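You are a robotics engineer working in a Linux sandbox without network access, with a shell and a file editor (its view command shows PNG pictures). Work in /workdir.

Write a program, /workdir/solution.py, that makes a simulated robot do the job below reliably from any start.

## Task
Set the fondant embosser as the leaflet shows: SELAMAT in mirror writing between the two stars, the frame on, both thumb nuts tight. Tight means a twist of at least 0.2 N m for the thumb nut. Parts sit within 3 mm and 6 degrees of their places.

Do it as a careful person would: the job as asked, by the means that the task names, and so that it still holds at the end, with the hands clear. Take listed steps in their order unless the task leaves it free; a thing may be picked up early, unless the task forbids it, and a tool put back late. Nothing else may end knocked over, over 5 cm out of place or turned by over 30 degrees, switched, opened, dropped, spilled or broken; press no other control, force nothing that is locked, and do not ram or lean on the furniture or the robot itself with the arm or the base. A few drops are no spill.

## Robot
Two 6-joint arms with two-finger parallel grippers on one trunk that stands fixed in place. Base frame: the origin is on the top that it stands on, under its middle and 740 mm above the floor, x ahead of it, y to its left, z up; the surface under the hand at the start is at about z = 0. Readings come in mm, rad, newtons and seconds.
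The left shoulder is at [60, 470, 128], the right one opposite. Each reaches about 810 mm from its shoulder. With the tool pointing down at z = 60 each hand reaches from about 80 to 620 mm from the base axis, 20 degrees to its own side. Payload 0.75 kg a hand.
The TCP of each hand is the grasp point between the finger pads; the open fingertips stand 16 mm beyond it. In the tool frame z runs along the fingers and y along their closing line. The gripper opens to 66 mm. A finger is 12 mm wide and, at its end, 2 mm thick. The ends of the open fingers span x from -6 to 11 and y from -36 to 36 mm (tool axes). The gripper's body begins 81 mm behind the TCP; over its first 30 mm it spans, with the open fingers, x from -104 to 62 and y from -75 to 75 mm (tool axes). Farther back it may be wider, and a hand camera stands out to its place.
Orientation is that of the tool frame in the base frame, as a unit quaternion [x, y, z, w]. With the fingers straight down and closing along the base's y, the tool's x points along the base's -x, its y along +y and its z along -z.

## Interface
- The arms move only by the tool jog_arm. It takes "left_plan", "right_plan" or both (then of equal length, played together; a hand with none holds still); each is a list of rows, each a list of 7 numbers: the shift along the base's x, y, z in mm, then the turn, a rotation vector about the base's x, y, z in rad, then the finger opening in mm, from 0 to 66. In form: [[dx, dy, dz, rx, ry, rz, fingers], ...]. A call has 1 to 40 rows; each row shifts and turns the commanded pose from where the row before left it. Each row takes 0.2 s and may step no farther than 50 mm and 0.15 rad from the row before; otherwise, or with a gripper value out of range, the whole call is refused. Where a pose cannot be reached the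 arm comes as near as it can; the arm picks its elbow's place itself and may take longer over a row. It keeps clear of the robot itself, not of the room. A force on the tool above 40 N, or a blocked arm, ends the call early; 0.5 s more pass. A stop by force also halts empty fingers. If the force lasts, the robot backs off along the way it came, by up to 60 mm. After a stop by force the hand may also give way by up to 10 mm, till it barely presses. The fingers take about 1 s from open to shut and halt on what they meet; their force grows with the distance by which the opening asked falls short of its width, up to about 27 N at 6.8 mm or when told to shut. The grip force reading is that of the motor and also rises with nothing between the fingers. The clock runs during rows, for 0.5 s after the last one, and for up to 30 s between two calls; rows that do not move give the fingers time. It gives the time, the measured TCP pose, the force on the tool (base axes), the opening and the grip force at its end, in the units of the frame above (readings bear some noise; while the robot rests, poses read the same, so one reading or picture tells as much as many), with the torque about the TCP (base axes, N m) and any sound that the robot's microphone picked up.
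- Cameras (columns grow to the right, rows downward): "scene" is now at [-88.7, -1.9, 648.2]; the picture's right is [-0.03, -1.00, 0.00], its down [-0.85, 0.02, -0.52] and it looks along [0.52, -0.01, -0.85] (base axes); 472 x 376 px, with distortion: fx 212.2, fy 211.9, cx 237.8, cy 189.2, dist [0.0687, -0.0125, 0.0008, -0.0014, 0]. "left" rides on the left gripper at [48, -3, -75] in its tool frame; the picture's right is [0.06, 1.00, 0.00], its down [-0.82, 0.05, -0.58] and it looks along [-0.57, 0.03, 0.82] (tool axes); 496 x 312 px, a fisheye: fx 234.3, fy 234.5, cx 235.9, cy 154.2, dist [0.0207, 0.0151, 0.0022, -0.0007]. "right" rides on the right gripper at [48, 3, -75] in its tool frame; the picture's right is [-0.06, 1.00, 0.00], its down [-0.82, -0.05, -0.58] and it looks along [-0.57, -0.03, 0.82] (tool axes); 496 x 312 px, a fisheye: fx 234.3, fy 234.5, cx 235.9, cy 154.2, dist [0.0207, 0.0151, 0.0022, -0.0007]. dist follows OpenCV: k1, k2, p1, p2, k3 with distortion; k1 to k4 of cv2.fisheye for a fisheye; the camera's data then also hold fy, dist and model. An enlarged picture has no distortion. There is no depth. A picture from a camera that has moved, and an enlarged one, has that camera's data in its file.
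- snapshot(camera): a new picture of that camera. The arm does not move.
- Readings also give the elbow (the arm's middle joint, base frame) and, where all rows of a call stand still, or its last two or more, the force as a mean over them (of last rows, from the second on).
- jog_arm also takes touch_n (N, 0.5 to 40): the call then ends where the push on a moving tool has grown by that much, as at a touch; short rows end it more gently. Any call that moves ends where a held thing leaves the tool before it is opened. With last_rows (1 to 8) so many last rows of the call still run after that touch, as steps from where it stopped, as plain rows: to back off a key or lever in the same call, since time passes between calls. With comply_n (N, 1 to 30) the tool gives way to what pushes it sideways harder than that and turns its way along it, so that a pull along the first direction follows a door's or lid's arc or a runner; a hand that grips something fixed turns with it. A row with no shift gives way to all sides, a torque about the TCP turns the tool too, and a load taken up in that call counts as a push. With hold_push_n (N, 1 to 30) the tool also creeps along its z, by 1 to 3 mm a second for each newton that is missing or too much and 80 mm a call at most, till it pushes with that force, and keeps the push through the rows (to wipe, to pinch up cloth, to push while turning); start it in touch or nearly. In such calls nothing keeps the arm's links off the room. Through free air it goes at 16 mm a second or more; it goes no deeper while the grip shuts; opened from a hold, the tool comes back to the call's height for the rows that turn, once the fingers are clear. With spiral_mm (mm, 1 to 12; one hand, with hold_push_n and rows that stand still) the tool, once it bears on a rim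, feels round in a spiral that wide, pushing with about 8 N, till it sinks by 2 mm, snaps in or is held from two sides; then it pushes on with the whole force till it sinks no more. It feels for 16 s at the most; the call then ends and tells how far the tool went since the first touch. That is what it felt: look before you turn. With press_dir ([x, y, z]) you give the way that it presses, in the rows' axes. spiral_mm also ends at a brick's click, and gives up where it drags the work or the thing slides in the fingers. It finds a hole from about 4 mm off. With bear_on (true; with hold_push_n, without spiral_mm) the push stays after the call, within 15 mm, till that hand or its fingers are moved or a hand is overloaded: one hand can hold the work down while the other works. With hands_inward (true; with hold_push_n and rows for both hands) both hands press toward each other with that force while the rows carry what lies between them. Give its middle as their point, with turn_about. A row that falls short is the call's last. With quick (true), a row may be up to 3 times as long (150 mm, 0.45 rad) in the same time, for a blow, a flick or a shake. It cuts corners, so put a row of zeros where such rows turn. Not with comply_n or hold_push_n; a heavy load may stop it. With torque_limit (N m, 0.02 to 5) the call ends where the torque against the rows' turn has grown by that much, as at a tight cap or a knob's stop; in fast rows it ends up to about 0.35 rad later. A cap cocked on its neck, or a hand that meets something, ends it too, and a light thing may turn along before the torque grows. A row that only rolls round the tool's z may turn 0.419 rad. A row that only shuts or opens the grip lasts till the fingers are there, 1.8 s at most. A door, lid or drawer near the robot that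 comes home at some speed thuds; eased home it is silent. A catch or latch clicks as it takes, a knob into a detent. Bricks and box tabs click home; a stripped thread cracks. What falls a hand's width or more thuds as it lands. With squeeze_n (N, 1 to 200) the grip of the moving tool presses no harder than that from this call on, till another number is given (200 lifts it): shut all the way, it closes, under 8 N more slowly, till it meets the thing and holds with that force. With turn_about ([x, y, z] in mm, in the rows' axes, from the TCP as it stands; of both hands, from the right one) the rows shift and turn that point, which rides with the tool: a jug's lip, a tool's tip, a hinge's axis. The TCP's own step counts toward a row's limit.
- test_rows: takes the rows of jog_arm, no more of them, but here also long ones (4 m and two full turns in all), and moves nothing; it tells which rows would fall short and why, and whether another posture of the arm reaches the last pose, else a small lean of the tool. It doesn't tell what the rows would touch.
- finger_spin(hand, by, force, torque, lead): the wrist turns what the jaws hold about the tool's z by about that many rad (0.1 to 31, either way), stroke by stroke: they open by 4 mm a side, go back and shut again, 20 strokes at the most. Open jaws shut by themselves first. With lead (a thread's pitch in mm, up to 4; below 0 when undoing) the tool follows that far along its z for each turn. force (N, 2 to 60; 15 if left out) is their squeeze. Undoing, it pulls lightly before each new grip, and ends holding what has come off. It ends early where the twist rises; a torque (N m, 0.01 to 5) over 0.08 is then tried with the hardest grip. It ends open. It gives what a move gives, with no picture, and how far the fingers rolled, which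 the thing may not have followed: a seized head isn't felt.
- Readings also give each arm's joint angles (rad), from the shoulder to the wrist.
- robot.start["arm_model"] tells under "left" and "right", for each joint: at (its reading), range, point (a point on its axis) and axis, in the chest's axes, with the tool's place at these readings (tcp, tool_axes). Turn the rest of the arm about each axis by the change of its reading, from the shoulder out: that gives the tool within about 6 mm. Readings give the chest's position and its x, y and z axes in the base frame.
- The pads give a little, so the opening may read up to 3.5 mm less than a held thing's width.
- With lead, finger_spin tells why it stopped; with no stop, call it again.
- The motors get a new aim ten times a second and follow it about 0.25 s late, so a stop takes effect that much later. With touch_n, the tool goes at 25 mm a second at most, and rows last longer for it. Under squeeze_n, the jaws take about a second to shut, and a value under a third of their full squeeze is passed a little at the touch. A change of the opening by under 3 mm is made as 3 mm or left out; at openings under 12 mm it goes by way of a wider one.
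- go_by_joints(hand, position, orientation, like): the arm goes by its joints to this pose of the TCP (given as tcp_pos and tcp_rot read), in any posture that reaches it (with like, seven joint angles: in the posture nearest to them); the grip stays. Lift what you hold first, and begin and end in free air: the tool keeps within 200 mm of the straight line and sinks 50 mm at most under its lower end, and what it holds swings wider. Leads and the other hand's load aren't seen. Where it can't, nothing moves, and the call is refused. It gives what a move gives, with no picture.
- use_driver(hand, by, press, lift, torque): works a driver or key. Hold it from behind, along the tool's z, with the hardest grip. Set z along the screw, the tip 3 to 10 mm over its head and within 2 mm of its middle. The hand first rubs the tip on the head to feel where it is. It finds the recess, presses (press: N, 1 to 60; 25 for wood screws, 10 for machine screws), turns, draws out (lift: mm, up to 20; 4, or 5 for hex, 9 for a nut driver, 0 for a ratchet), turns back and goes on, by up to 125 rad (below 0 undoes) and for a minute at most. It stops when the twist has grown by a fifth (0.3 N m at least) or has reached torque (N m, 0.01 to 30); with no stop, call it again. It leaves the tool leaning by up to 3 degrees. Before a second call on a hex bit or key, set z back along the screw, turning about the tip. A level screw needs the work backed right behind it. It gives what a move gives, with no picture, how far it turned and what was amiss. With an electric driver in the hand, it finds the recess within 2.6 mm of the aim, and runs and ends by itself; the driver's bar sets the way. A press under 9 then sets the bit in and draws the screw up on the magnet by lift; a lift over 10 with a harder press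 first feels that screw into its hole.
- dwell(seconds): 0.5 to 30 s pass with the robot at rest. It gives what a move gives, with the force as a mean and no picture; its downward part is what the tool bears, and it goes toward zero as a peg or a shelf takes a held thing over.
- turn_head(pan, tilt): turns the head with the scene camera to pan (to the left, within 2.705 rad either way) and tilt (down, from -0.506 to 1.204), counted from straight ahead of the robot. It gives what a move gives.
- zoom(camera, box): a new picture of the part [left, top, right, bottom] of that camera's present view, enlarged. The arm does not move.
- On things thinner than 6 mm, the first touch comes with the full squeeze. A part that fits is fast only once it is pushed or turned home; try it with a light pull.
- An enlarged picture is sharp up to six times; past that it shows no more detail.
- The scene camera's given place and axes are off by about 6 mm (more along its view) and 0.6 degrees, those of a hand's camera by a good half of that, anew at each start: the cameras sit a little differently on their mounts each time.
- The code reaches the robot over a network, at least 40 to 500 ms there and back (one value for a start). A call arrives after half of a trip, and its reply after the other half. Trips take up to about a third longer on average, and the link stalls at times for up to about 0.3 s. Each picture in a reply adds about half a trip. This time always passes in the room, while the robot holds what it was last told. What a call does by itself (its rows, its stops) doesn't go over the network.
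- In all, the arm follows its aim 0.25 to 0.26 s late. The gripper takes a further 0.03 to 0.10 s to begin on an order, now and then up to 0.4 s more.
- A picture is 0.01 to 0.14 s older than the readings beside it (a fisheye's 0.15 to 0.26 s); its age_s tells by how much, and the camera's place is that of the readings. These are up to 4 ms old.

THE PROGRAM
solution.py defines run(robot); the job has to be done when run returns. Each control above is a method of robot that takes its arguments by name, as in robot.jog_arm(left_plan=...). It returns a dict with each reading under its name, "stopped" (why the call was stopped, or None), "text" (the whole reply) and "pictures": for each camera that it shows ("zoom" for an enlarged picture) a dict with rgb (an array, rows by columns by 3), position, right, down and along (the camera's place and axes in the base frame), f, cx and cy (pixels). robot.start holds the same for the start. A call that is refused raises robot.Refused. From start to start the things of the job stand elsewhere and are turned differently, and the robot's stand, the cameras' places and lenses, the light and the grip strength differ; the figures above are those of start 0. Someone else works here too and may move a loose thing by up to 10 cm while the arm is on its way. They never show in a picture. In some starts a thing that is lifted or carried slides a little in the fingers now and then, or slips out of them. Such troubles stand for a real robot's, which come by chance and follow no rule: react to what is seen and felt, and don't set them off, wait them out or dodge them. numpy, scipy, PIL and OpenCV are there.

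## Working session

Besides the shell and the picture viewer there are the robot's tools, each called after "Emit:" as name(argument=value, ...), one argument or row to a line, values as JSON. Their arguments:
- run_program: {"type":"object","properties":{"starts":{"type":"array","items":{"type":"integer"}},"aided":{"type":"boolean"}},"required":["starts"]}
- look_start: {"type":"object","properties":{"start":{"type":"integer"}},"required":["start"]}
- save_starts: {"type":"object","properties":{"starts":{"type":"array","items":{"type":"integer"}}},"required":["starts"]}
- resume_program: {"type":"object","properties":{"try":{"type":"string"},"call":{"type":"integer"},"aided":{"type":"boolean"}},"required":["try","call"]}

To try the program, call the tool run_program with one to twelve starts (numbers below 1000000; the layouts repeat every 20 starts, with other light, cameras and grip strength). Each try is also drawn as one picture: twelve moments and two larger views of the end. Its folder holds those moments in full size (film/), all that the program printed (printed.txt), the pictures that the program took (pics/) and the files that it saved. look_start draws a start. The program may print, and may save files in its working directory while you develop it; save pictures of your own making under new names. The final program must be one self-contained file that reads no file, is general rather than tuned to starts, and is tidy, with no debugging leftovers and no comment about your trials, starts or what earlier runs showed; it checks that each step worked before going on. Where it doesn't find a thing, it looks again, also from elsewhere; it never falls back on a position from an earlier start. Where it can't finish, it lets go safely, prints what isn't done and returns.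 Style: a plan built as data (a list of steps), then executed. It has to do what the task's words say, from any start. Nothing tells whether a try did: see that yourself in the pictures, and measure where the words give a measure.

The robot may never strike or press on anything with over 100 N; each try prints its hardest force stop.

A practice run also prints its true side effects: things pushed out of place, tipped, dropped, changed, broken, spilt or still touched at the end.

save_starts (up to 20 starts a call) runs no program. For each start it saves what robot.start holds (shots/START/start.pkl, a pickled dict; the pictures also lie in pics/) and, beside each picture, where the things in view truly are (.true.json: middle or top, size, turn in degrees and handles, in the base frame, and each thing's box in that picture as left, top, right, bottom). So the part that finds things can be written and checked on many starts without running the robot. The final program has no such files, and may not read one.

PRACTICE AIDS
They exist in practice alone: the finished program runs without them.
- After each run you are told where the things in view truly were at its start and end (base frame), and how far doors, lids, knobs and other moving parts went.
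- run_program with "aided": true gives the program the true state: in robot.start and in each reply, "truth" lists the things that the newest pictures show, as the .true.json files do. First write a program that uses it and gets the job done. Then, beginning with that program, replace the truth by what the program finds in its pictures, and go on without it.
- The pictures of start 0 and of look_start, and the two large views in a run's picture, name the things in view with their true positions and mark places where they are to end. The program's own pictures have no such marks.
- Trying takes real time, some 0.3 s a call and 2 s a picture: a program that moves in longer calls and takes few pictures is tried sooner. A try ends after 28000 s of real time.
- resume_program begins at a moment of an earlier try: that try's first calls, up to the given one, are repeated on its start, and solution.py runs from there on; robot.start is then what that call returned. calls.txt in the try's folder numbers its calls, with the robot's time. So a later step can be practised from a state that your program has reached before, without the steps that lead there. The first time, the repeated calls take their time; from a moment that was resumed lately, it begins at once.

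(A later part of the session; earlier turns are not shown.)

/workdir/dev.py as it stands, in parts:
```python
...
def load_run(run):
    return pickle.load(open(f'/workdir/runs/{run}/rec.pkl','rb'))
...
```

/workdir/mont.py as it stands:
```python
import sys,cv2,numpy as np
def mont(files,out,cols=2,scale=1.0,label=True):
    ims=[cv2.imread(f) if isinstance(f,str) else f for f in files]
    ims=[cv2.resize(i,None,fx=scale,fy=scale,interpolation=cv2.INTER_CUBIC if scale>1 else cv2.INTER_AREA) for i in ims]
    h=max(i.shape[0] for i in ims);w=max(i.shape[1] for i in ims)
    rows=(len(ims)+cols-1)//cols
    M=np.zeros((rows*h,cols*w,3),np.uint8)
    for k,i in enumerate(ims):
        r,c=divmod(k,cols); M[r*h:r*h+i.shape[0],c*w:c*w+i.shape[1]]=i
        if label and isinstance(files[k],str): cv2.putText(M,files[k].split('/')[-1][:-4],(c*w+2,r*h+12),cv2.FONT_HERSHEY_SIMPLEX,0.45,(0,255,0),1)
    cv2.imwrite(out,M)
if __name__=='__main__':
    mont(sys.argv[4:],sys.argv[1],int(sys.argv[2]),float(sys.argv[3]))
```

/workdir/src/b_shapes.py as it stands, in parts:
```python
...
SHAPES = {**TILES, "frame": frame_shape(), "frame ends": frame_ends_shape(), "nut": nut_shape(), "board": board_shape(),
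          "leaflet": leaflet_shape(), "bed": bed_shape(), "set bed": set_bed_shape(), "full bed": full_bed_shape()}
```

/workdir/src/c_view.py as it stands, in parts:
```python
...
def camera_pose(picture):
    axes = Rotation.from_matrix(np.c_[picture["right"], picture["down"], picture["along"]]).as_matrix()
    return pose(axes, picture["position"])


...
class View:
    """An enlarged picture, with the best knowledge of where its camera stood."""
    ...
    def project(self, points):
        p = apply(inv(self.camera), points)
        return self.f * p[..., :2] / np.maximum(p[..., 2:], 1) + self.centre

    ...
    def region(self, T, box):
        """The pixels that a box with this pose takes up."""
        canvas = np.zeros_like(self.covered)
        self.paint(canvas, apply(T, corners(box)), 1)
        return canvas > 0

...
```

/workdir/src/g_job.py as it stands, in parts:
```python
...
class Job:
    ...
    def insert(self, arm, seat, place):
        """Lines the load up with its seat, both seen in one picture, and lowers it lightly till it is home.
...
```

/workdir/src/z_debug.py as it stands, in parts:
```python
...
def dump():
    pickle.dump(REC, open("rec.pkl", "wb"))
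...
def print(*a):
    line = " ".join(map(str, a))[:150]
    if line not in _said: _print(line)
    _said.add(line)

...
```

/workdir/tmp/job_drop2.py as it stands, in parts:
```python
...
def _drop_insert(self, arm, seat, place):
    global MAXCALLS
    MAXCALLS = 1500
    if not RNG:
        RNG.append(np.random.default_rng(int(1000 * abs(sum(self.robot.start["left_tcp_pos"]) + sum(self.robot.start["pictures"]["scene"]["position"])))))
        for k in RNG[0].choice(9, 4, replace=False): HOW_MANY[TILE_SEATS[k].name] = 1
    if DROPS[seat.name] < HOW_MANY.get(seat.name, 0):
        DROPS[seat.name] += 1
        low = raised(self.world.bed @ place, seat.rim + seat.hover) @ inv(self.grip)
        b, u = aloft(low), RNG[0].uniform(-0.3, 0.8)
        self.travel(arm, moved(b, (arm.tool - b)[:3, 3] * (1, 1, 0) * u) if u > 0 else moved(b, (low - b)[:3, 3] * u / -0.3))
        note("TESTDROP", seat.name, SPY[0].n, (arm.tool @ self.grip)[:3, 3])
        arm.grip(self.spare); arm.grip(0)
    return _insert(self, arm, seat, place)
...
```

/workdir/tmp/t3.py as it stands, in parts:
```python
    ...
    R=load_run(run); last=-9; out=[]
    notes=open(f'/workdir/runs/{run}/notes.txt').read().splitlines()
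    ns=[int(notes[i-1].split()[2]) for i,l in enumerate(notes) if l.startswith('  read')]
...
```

```bash
cd /workdir && python3 - <<'E'
import pickle,numpy as np,re
np.set_printoptions(precision=3,suppress=True,linewidth=170)
R=pickle.load(open('runs/050_start241/rec.pkl','rb'))
for r in R:
    if r[0]=='call' and 158<=r[1]<=161 and r[2]=='jog_arm':
        print(r[1],np.sum(r[3]['left_plan'],0)[:6],r[4]['text'][:900].replace('\n',' | '))
    if r[0]=='move': last=r
k=[i for i,r in enumerate(R) if r[0]=='call' and r[1]==158][0]
for r in R[k:k+12]:
    if r[0]=='move': print('goal',r[3],'\naim',r[5],'\nq',r[6],'\nsag',r[7][:6])
E
```

```text
158 [-237.846 -393.713 -193.877   -0.02     0.05    -1.609] time: 334.1 | left_tcp_pos: [77.7, 7.2, 95.1] | left_tcp_rot: [0.727, 0.686, 0.039, 0.007] | left_contact_force: [2.0, -8.5, 1.4] | left_wrist_torque: [0.14, 0.2, -0.02] | left_gripper_width: 49.9 | left_finger_force: 0.1 | left_joint angles: [1.562, 0.442, 0.0, 1.398, -0.068, 1.346, -0.051] | left_elbow: [62.1, 288.0, 374.0] | left hand out of reach, approached as far as the arm can: row 24 (row 24: the arm would meet the robot's body; short by 3.0 mm and 0.0 rad) | right_tcp_pos: [301.2, -393.2, 299.8] | right_tcp_rot: [0.008, 0.999, -0.033, -0.002] | right_contact_force: [1.0, 0.3, -3.0] | right_wrist_torque: [0.03, -0.14, 0.0] | right_gripper_width: 65.4 | right_finger_force: 0.0 | right_joint angles: [0.356, -0.307, 0.0, 1.653, -0.063, 1.824, 0.356] | right_elbow: [27.8, -482.1, 432.1] | left joints allow a turn about the tool's z of: [0.873, -2.967] | chest position: [0.1, -0.0, 127.9] | chest axes: [[1.0, 0.0, 0.0], [0.
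161 [209.737 390.86  206.787  -0.036  -0.007   1.599] time: 341.9 | left_tcp_pos: [280.4, 396.1, 316.0] | left_tcp_rot: [0.017, 0.999, 0.046, 0.009] | left_contact_force: [-3.0, 0.3, -4.7] | left_mean force: [-2.47, 0.47, -4.31] | left_wrist_torque: [-0.04, -0.17, 0.02] | left_gripper_width: 65.7 | left_finger_force: 0.0 | left_joint angles: [0.403, -0.367, 0.0, 1.649, -0.096, 1.876, 0.34] | left_elbow: [11.9, 490.0, 429.1] | right_tcp_pos: [301.2, -393.2, 299.8] | right_tcp_rot: [0.008, 0.999, -0.033, -0.002] | right_contact_force: [0.9, 0.6, -3.7] | right_mean force: [0.52, 0.74, -3.12] | right_wrist_torque: [0.0, -0.1, -0.01] | right_gripper_width: 65.4 | right_finger_force: 0.0 | right_joint angles: [0.356, -0.307, 0.0, 1.653, -0.063, 1.824, 0.356] | right_elbow: [27.8, -482.1, 432.1] | left joints allow a turn about the tool's z of: [3.316, -2.618] | chest position: [0.1, -0.0, 127.9] | chest axes: [[1.0, 0.0, 0.0], [0.0, 1.0, 0.0], [0.0, 0.0, 1.0]] | head pan, tilt: [0.002, 1.0
goal [ 1.6    0.444  1.398 -0.071  1.347 -0.02 ] 
aim [ 1.561  0.442  1.397 -0.068  1.346 -0.051] 
q [ 1.561  0.442  1.397 -0.068  1.346 -0.051] 
sag [0. 0. 0. 0. 0. 0.]
goal [ 0.35  -0.305  1.653 -0.072  1.841  0.301] 
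aim [ 0.37  -0.344  1.678 -0.079  1.85   0.321] 
q [ 0.402 -0.368  1.65  -0.096  1.877  0.34 ] 
sag [-13.382   0.397  -0.853  -0.008   0.002   0.002]
goal [ 0.35  -0.305  1.653 -0.072  1.841  0.301] 
aim [ 0.37  -0.344  1.688 -0.077  1.845  0.316] 
q [ 0.402 -0.368  1.65  -0.098  1.877  0.335] 
sag [-13.382   0.397  -0.853  -0.008   0.002   0.002]
goal [ 0.35  -0.305  1.653 -0.072  1.841  0.301] 
aim [ 0.37  -0.344  1.688 -0.077  1.845  0.316] 
q [ 0.402 -0.368  1.65  -0.098  1.877  0.335] 
sag [-13.382   0.397  -0.853  -0.008   0.002   0.002]
```

```bash
cd /workdir && cat tmp/q8.py | head -40; cat > tmp/t1.py <<'E'
import sys; sys.path.insert(0,'/workdir')
from dev import *
ims=[]
for s in (220,221,222,224,229,230,231,232,233,236,239,241):
    run=f'050_start{s}'; R=load_run(run)
    drops=[int(l.split('[')[0].split()[-1]) for l in open(f'/workdir/runs/{run}/notes.txt') if l.startswith('TESTDROP')]
    n=0; want=False
    for e in R:
        if e[0]=='call':
            n=e[1]
            if n in drops: want=True
        if e[0]=='pano' and want:
            want=False
            p=dict(e[1]); p['rgb']=cv2.imdecode(p['rgb'],1); v=View(p,e[2]@camera_pose(p))
            c=v.project(e[4][:3,3]+(0,0,16)).astype(int)
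            im=v.rgb[c[1]-90:c[1]+90,c[0]-300:c[0]+200,::-1].copy()
            cv2.putText(im,f'{s}:{n}',(2,14),0,0.5,(0,255,0),1); ims.append(im)
print(len(ims))
while len(ims)%3: ims.append(ims[0]*0)
rows=[np.hstack(ims[k:k+3]) for k in range(0,len(ims),3)]
cv2.imwrite('/workdir/tmp/m.png',np.vstack(rows[:6])); cv2.imwrite('/workdir/tmp/m2.png',np.vstack(rows[6:]))
E
python3 tmp/t1.py
```

```text
from q6 import *
D=pickle.load(open('nuts.pkl','rb'))
for d in D: d[5].image=cv2.GaussianBlur(d[5].rgb.astype(np.float32)+14,(0,0),.7)
if __name__=='__main__':
    ims=[];good=0;t0=time.time()
    for k,(run,tag,t,c,w,m) in enumerate(D):
        s,x=Surveyor(None,w).identify(m,'nut',c+(1.5,-1,0)); f=m.close_up(c,2); ok=abs(np.degrees(tilt_of(x.pose))-t['tilt'])<10; good+=ok
        im=big(f,[(x.shape,x.pose,(0,255,0) if ok else (0,0,255))],(22,22,122,122),2); a=cv2.resize(np.uint8(255*f.amber[22:122,22:122]),(60,60)); im[-60:,:60]=a[...,None]
        cv2.putText(im,f"{k}{tag} {t['tilt']}/{np.degrees(tilt_of(x.pose)):.0f} {s:.2f}",(2,14),0,.5,(0,0,0),2); ims.append(im)
    print(good,len(D),(time.time()-t0)/len(D))
    ims+=[ims[0]*0]*(-len(ims)%9); cv2.imwrite('a.png',np.vstack([np.hstack(ims[i:i+9]) for i in range(0,len(ims),9)]))
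31
```

View /workdir/tmp/m.png

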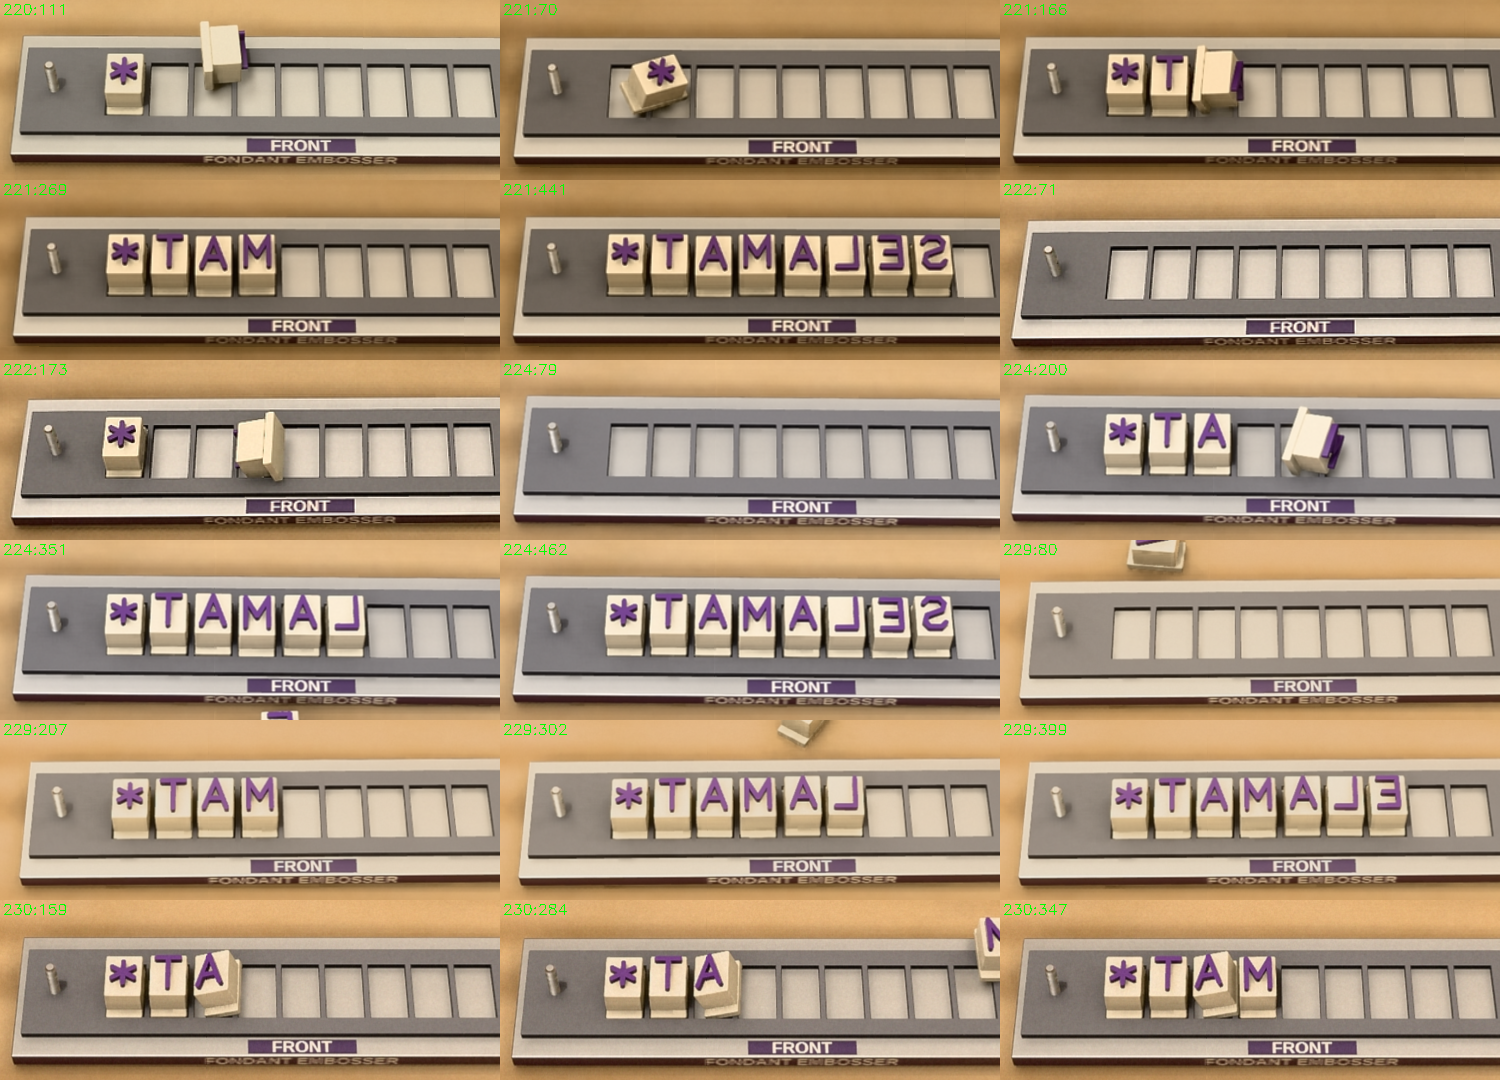

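View /workdir/tmp/m2.png

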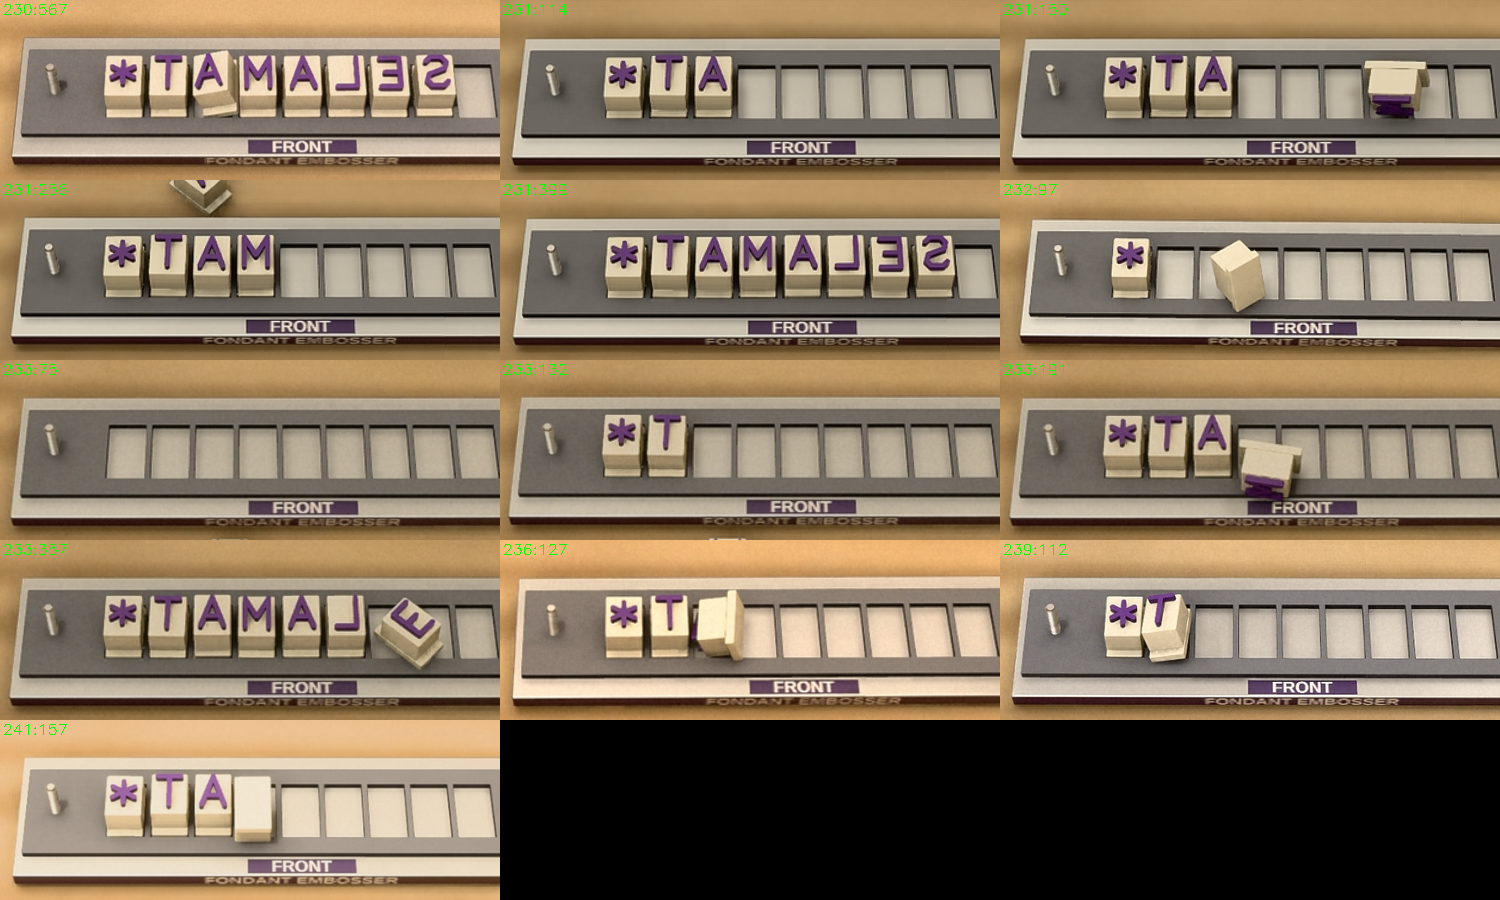

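```bash
cd /workdir && cat > tmp/tc.py <<'E'
import sys; sys.path.insert(0,'/workdir')
from dev import *
def note(*a): pass
import dev; dev.note=note; dev.record=note
def cases(runs):
    out=[]
    for run in runs:
        R=load_run(run)
        drops=[int(l.split('[')[0].split()[-1]) for l in open(f'/workdir/runs/{run}/notes.txt') if l.startswith('TESTDROP')]
        n=0; want=False
        for e in R:
            if e[0]=='call':
                n=e[1]
                if n in drops: want=True
                if e[2]=='snapshot': truth=e[4].get('truth')
            if e[0]=='pano' and want:
                want=False; out.append((f'{run[9:]}:{n}',e[1],e[2],e[3],e[4],e[5],truth))
    return out
def view(c):
    p=dict(c[1]); p['rgb']=cv2.imdecode(p['rgb'],1); return View(p,c[2]@camera_pose(p))
if __name__=='__main__':
    C=cases([os.path.basename(r) for k in sys.argv[1:] for r in sorted(glob.glob(f'/workdir/runs/{k}_*'))]); pickle.dump(C,open('/workdir/tmp/tc.pkl','wb')); print(len(C), C[0][6][1])
E
python3 tmp/tc.py 050 && cat > tmp/t2.py <<'E'
from tc import *
C=pickle.load(open('/workdir/tmp/tc.pkl','rb')); ims=[]
for c in C:
    if c[0] not in '220:111 221:166 222:173 224:200 229:207 231:150 232:97 233:191 236:127 241:157'.split(): continue
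    v=view(c); u=v.project(c[4][:3,3]+(0,0,16)).astype(int); s=np.s_[u[1]-90:u[1]+90,u[0]-260:u[0]+120]
    w=np.log(v.image)@(1,0,-1); reg=v.region(c[4],SHAPES['bed'].bounds); med=np.median(w[reg])
    g=np.uint8(np.clip((w-med)*600+100,0,255))[s]
    ims.append(np.hstack([v.rgb[s][...,::-1],cv2.applyColorMap(g,cv2.COLORMAP_JET)]))
cv2.imwrite('/workdir/tmp/m.png',np.vstack([np.hstack(ims[k:k+2]) for k in range(0,len(ims),2)]))
E
cd tmp && python3 t2.py
```

```text
31 {'name': 'letter t tile', 'centre': [322.0, 8.0, 41.0], 'size': [20.0, 34.0, 24.0], 'yaw': -26.0, 'tilt': 90, 'foot_top_z': [31.0, 51.0]}
```

View /workdir/tmp/m.png

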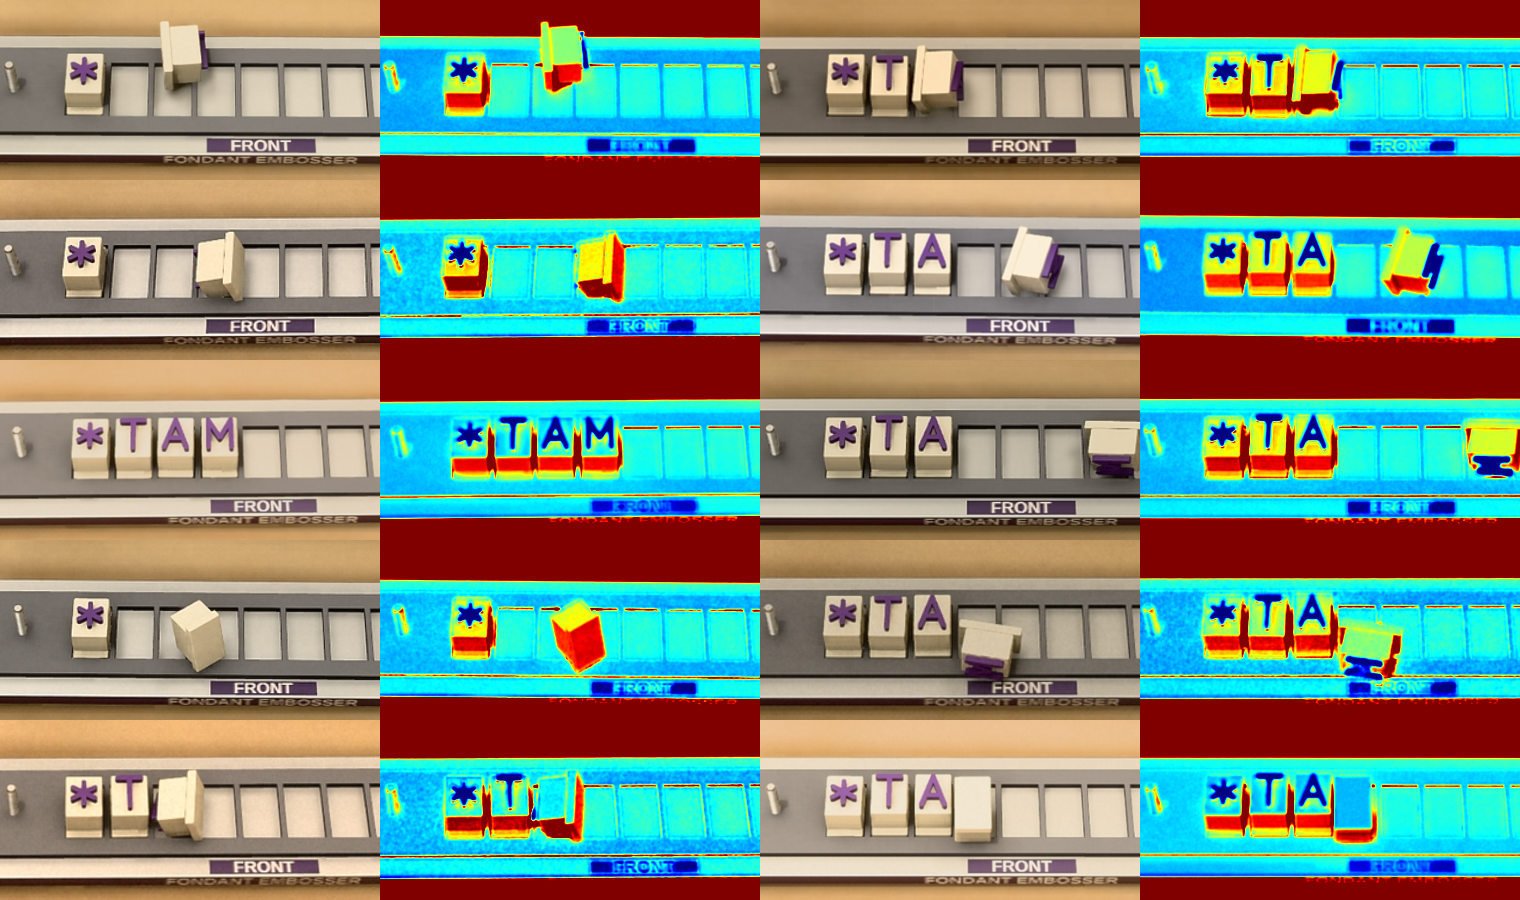

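```bash
cd /workdir && f(){ awk '/TESTDROP/{f=1} f' runs/050_start$1/notes.txt | grep -vE "peak nut|found nut|^CALL|^frame|^bed|free_hands|settle" | awk '/peak \?/{p=$0;next} /found/{split(p,a,/[][ ]+/); if(a[5]>270&&a[5]<345&&a[6]>-200&&a[6]<120) print p,$0; next} 1' | cut -c1-170; }; echo == 230; f 230 | head -42; echo == 239; f 239 | head -24; echo == 236; f 236 | grep -v "seat [*T] True" | head -30
```

```text
== 230
TESTDROP the A in pocket 3 136 [307.84  17.25  68.71]
TROUBLE the part has slipped out of the fingers 
STEP survey the parts 140 263.6
  seat * True 0.67 [-0.32  0.73 -0.25  0.77 -0.35 -0.11]
  seat T True 0.78 [-0.39  0.56  0.27  0.64 -0.28  0.13]
  seat A True 0.55 [ 0.42  1.73  0.3  -0.19  0.08  0.24]
STEP seat the A in pocket 3 159 263.6
  see A 161 0.55 [-0.1  -0.87 -0.96  0.11  0.22 -2.18]
  peak ? 0.37 [[310.   8.  26.]]   found ? 0.62 ('?', 0, 0.62, 6) ('?', 90, 0.61, 5) ('?', 180, 0.48, 0) ('?', 26, 0.71, 6)
  peak ? 0.12 [[296.   0.  26.]]   found A 1.0 ('A', 1, 1.0, 41) ('?', 90, 0.6, 4) ('?', 180, 0.41, 0) ('?', 11, 0.71, 1)
  peak ? 0.11 [[276. -56.  26.]]   found ? 0.6 ('?', 1, 0.56, 5) ('?', 90, 0.42, 1) ('?', 178, 0.66, 0) ('?', 80, 0.51, 1)
  peak ? 0.1 [[326.   6.  26.]]   found ? 0.71 ('?', 1, 0.71, 2) ('?', 90, 0.64, 5) ('?', 180, 0.62, 0) ('?', 9, 0.64, 2)
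TROUBLE the part is not where it was 
STEP survey the parts 163 300.2
  seat * True 0.66 [-0.32  0.75 -0.25  0.82 -0.34 -0.06]
  seat T True 0.79 [-0.38  0.55  0.27  0.64 -0.28  0.15]
  seat A True 0.55 [ 0.41  1.72  0.3  -0.2   0.06  0.27]
STEP seat the A in pocket 3 182 300.2
  see A 184 0.54 [-0.08 -0.9  -1.18  0.21  0.28 -2.17]
  peak ? 0.38 [[318. -10.  26.]]   found ? 0.73 ('?', 0, 0.73, 6) ('?', 90, 0.57, 8) ('?', 180, 0.45, 1) ('?', 37, 0.76, 5)
  peak ? 0.17 [[274. -54.  26.]]   found ? 0.4 ('?', 1, 0.4, 4) ('?', 89, 0.44, 0) ('?', 180, 0.43, 5) ('?', 49, 0.5, 0)
TROUBLE the part is nowhere to be seen 
STEP survey the parts 204 466.7
  seat * True 0.67 [-0.33  0.74 -0.26  0.78 -0.34 -0.08]
  seat T True 0.78 [-0.41  0.56  0.26  0.64 -0.29  0.13]
  seat A True 0.53 [ 0.39  1.69  0.25 -0.15  0.05  0.21]
STEP seat the A in pocket 3 223 466.7
  see A 225 0.56 [-0.   -1.09 -1.66  0.03  0.41 -2.05]
  peak ? 0.37 [[310.   8.  26.]]   found ? 0.63 ('?', 0, 0.63, 5) ('A', 90, 0.6, 7) ('?', 180, 0.48, 0) ('?', 8, 0.72, 8)
  peak ? 0.11 [[276. -56.  26.]]   found ? 0.61 ('?', 3, 0.55, 5) ('?', 90, 0.43, 0) ('?', 178, 0.67, 0) ('A', 47, 0.58, 6)
  peak ? 0.11 [[296.   0.  26.]]   found A 0.95 ('A', 1, 0.95, 38) ('?', 90, 0.62, 2) ('?', 180, 0.45, 0) ('?', 39, 0.66, 5)
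  peak ? 0.1 [[326.   6.  26.]]   found ? 0.68 ('?', 0, 0.68, 15) ('?', 90, 0.61, 3) ('?', 180, 0.66, 0) ('?', 11, 0.67, 4)
TROUBLE the part is not where it was 
STEP survey the parts 227 501.9
  seat * True 0.66 [-0.32  0.74 -0.25  0.8  -0.34 -0.09]
  seat T True 0.78 [-0.39  0.56  0.27  0.64 -0.28  0.14]
  seat A True 0.53 [ 0.4   1.73  0.28 -0.14  0.07  0.18]
STEP seat the A in pocket 3 246 501.9
  see A 248 0.59 [ 0.39  0.91  2.21 -1.05  0.11 -1.65]
  read A True
  see A 249 0.61 [-0.1  -1.13 -1.41 -0.08 -0.15  0.08]
  bed 249 0.8 [-0.35 -0.2   0.19  0.06 -0.05  0.04]
== 239
TESTDROP the T in pocket 2 86 [298.13  39.21  68.1 ]
TROUBLE the part has slipped out of the fingers 
STEP survey the parts 90 190.5
  seat * True 0.76 [ -0.72   0.85  -0.02  -0.1   -1.09 179.93]
  peak ? 0.26 [[322.  44.  26.]]   found ? 0.64 ('?', 0, 0.59, 0) ('?', 90, 0.51, 3) ('?', 179, 0.43, 0) ('?', 29, 0.76, 4)
STEP seat the T in pocket 2 112 190.5
leg ? left False [523.49 173.25  31.35] tilt 12.15 [ 210. -120.   14.] lean 40.0 26
  see ? 114 0.28 [11.15  3.69 -3.13  0.32 -2.66  0.86]
TROUBLE the part is not where it was 
STEP survey the parts 116 255.2
  seat * True 0.77 [ -0.72   0.77  -0.    -0.09  -0.91 179.81]
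  peak ? 0.26 [[322.  44.  26.]]   found ? 0.63 ('?', 0, 0.56, 0) ('?', 91, 0.52, 1) ('?', 179, 0.47, 2) ('?', 28, 0.75, 3)
STEP seat the T in pocket 2 138 255.2
leg ? right False [ 522.72 -218.99   31.53] tilt 29.52 [210.   0.  14.] lean 0.0 26
  see ? 140 0.32 [-0.06 -5.13  0.36  1.58 -1.26 -1.2 ]
STEP seat the T in pocket 2 142 299.8
leg ? right False [ 512.37 -200.42   34.51] tilt 61.69 [199.22 120.08  31.35] lean 90.0 20
  see ? 144 0.51 [  0.04 -11.13  -7.12   0.77  -3.27  -1.1 ]
TROUBLE the part is not where it was 
STEP survey the parts 146 358.2
  seat * True 0.76 [ -0.71   0.79   0.01  -0.08  -0.95 179.8 ]
  peak ? 0.26 [[322.  44.  26.]]   found ? 0.65 ('?', 0, 0.57, 2) ('?', 90, 0.51, 1) ('?', 179, 0.44, 2) ('?', 29, 0.77, 4)
STEP seat the T in pocket 2 168 358.2
leg ? left False [521.38 173.05  29.78] tilt 6.39 [210. 120.  14.] lean 25.0 20
== 236
TESTDROP the A in pocket 3 107 [299.98 -41.07  71.47]
TROUBLE the part has slipped out of the fingers 
STEP survey the parts 111 239.8
STEP seat the A in pocket 3 127 239.8
leg A left False [455.77 112.82  14.09] tilt 0.25 [210.   0.  14.] lean 25.0 20
  see A 129 0.71 [ 3.7  -3.49 -2.09 -0.59 -3.59  0.38]
  read A True
  see A 131 0.68 [-0.73  0.35  0.93  0.14  0.57 -0.15]
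  width 19.4
  see A 139 0.69 [-0.08  0.2   0.42 -0.13  1.21  0.16]
  see A 144 0.6 [-1.72 -1.41 -0.26  0.27  0.06 -0.09]
STEP seat the A in pocket 3 144 296.5
leg A right True [208.23  -0.63  13.74] tilt 0.28 [299.66 -39.29  26.  ] lean 0.0 26
  see A 147 0.76 [-0.9  -0.23  0.05  0.69 -0.4   0.6 ]
  read A True
  see A 149 0.77 [-0.25  0.02  0.39  0.04 -0.06  0.08]
  width 25.1
  see A 158 0.79 [ 0.04 -0.15  1.01 -0.   -0.26 -0.54]
  bed 158 0.7 [ 1.45  0.26 -0.31 -0.47  0.01  0.07]
  OFF [ 1.89  0.62 31.45 -0.28 -0.31 -0.45] 31.58
  see A 160 0.51 [ 0.27 -2.5   3.24 -2.67 -0.55 -0.05]
TROUBLE the part is not where it was 
STEP survey the parts 166 344.0
STEP seat the A in pocket 3 182 344.0
leg A right True [ 208.89 -129.52   14.46] tilt 0.3 [299.64 -39.25  26.  ] lean 0.0 26
  see A 184 0.77 [ 0.35  0.89 -0.05  0.83  0.07  0.59]
  read A True
  see A 186 0.78 [-0.23  0.19  0.13  0.13  0.07  0.  ]
  width 25.1
  see A 193 0.77 [-0.06 -0.95  0.02 -1.01 -0.06  0.17]
```

```bash
cd /workdir && cat runs/04[578]_*/notes.txt runs/050_*/notes.txt | awk '$1=="seat" && $2!="nut"{print $4}' | sort -n | uniq -c | head -30 | tr '\n' ';'; echo; tail -45 runs/050_start233/notes.txt | grep -v "seat . True" | cut -c1-180; cat edit.py
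```

```text
      2 0.51;      4 0.53;      2 0.54;      3 0.55;      1 0.57;      6 0.6;     10 0.61;      8 0.62;      2 0.63;      7 0.64;     14 0.65;     42 0.66;     36 0.67;     42 0.68;     56 0.69;     51 0.7;     65 0.71;    103 0.72;    104 0.73;    140 0.74;    146 0.75;    240 0.76;    246 0.77;    410 0.78;    351 0.79;    191 0.8;     43 0.81;      3 0.82;
TROUBLE no hand can bring the part 
STEP free_hands both hands 505 926.6
STEP survey the parts 506 936.2
CALL 507 snapshot {'camera': 'scene'} taken
bed 0.77 [298.91 -32.05  14.06   0.03  -0.01  -0.13]
frame 0.84 [418.69 -32.2   24.8   -0.22  -0.63  -0.3 ]
  peak nut 0.56 [[ 420. -242.   26.]]
  found nut ('nut', 1, 1.48, 1)
  peak nut 0.6 [[ 434. -296.   26.]]
  found nut ('nut', 0, 1.49, 1)
  peak ? 0.55 [[136.  92.  26.]]
  found ? 1.26 ('?', 2, 0.83, 5) ('?', 90, 0.97, 0) ('?', 179, 1.1, 0) ('?', 104, 1.38, 3)
STEP seat the * in pocket 9 522 936.2
  see ? 524 0.69 [ 1.7   0.07 -2.44 -4.01 -0.13 -1.76]
  read * False
STEP seat the * in pocket 9 524 956.6
TROUBLE no hand can bring the part 
STEP free_hands both hands 524 956.6
STEP survey the parts 525 966.4
CALL 526 snapshot {'camera': 'scene'} taken
bed 0.77 [298.93 -32.06  14.03   0.02  -0.01  -0.13]
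frame 0.84 [418.8  -32.18  24.68  -0.25  -0.73  -0.32]
  peak nut 0.56 [[ 420. -244.   26.]]
  found nut ('nut', 1, 1.49, 1)
  peak nut 0.59 [[ 434. -296.   26.]]
  found nut ('nut', 0, 1.49, 1)
  peak ? 0.56 [[136.  92.  26.]]
  found * 1.26 ('?', 2, 0.82, 0) ('?', 90, 1.0, 1) ('?', 179, 1.1, 0) ('*', 105, 1.38, 7)
STEP free_hands both hands 541 966.4
def sub(p,*pairs):
    p='/workdir/src/'+p; s=open(p).read()
    for a,b in pairs:
        assert s.count(a)==1,(p,a,s.count(a))
        s=s.replace(a,b)
    open(p,'w').write(s)
def between(p,a,b,new):
    p='/workdir/src/'+p; s=open(p).read(); i=s.index(a); j=s.index(b,i) if b else len(s)
    open(p,'w').write(s[:i]+new+s[j:])
```

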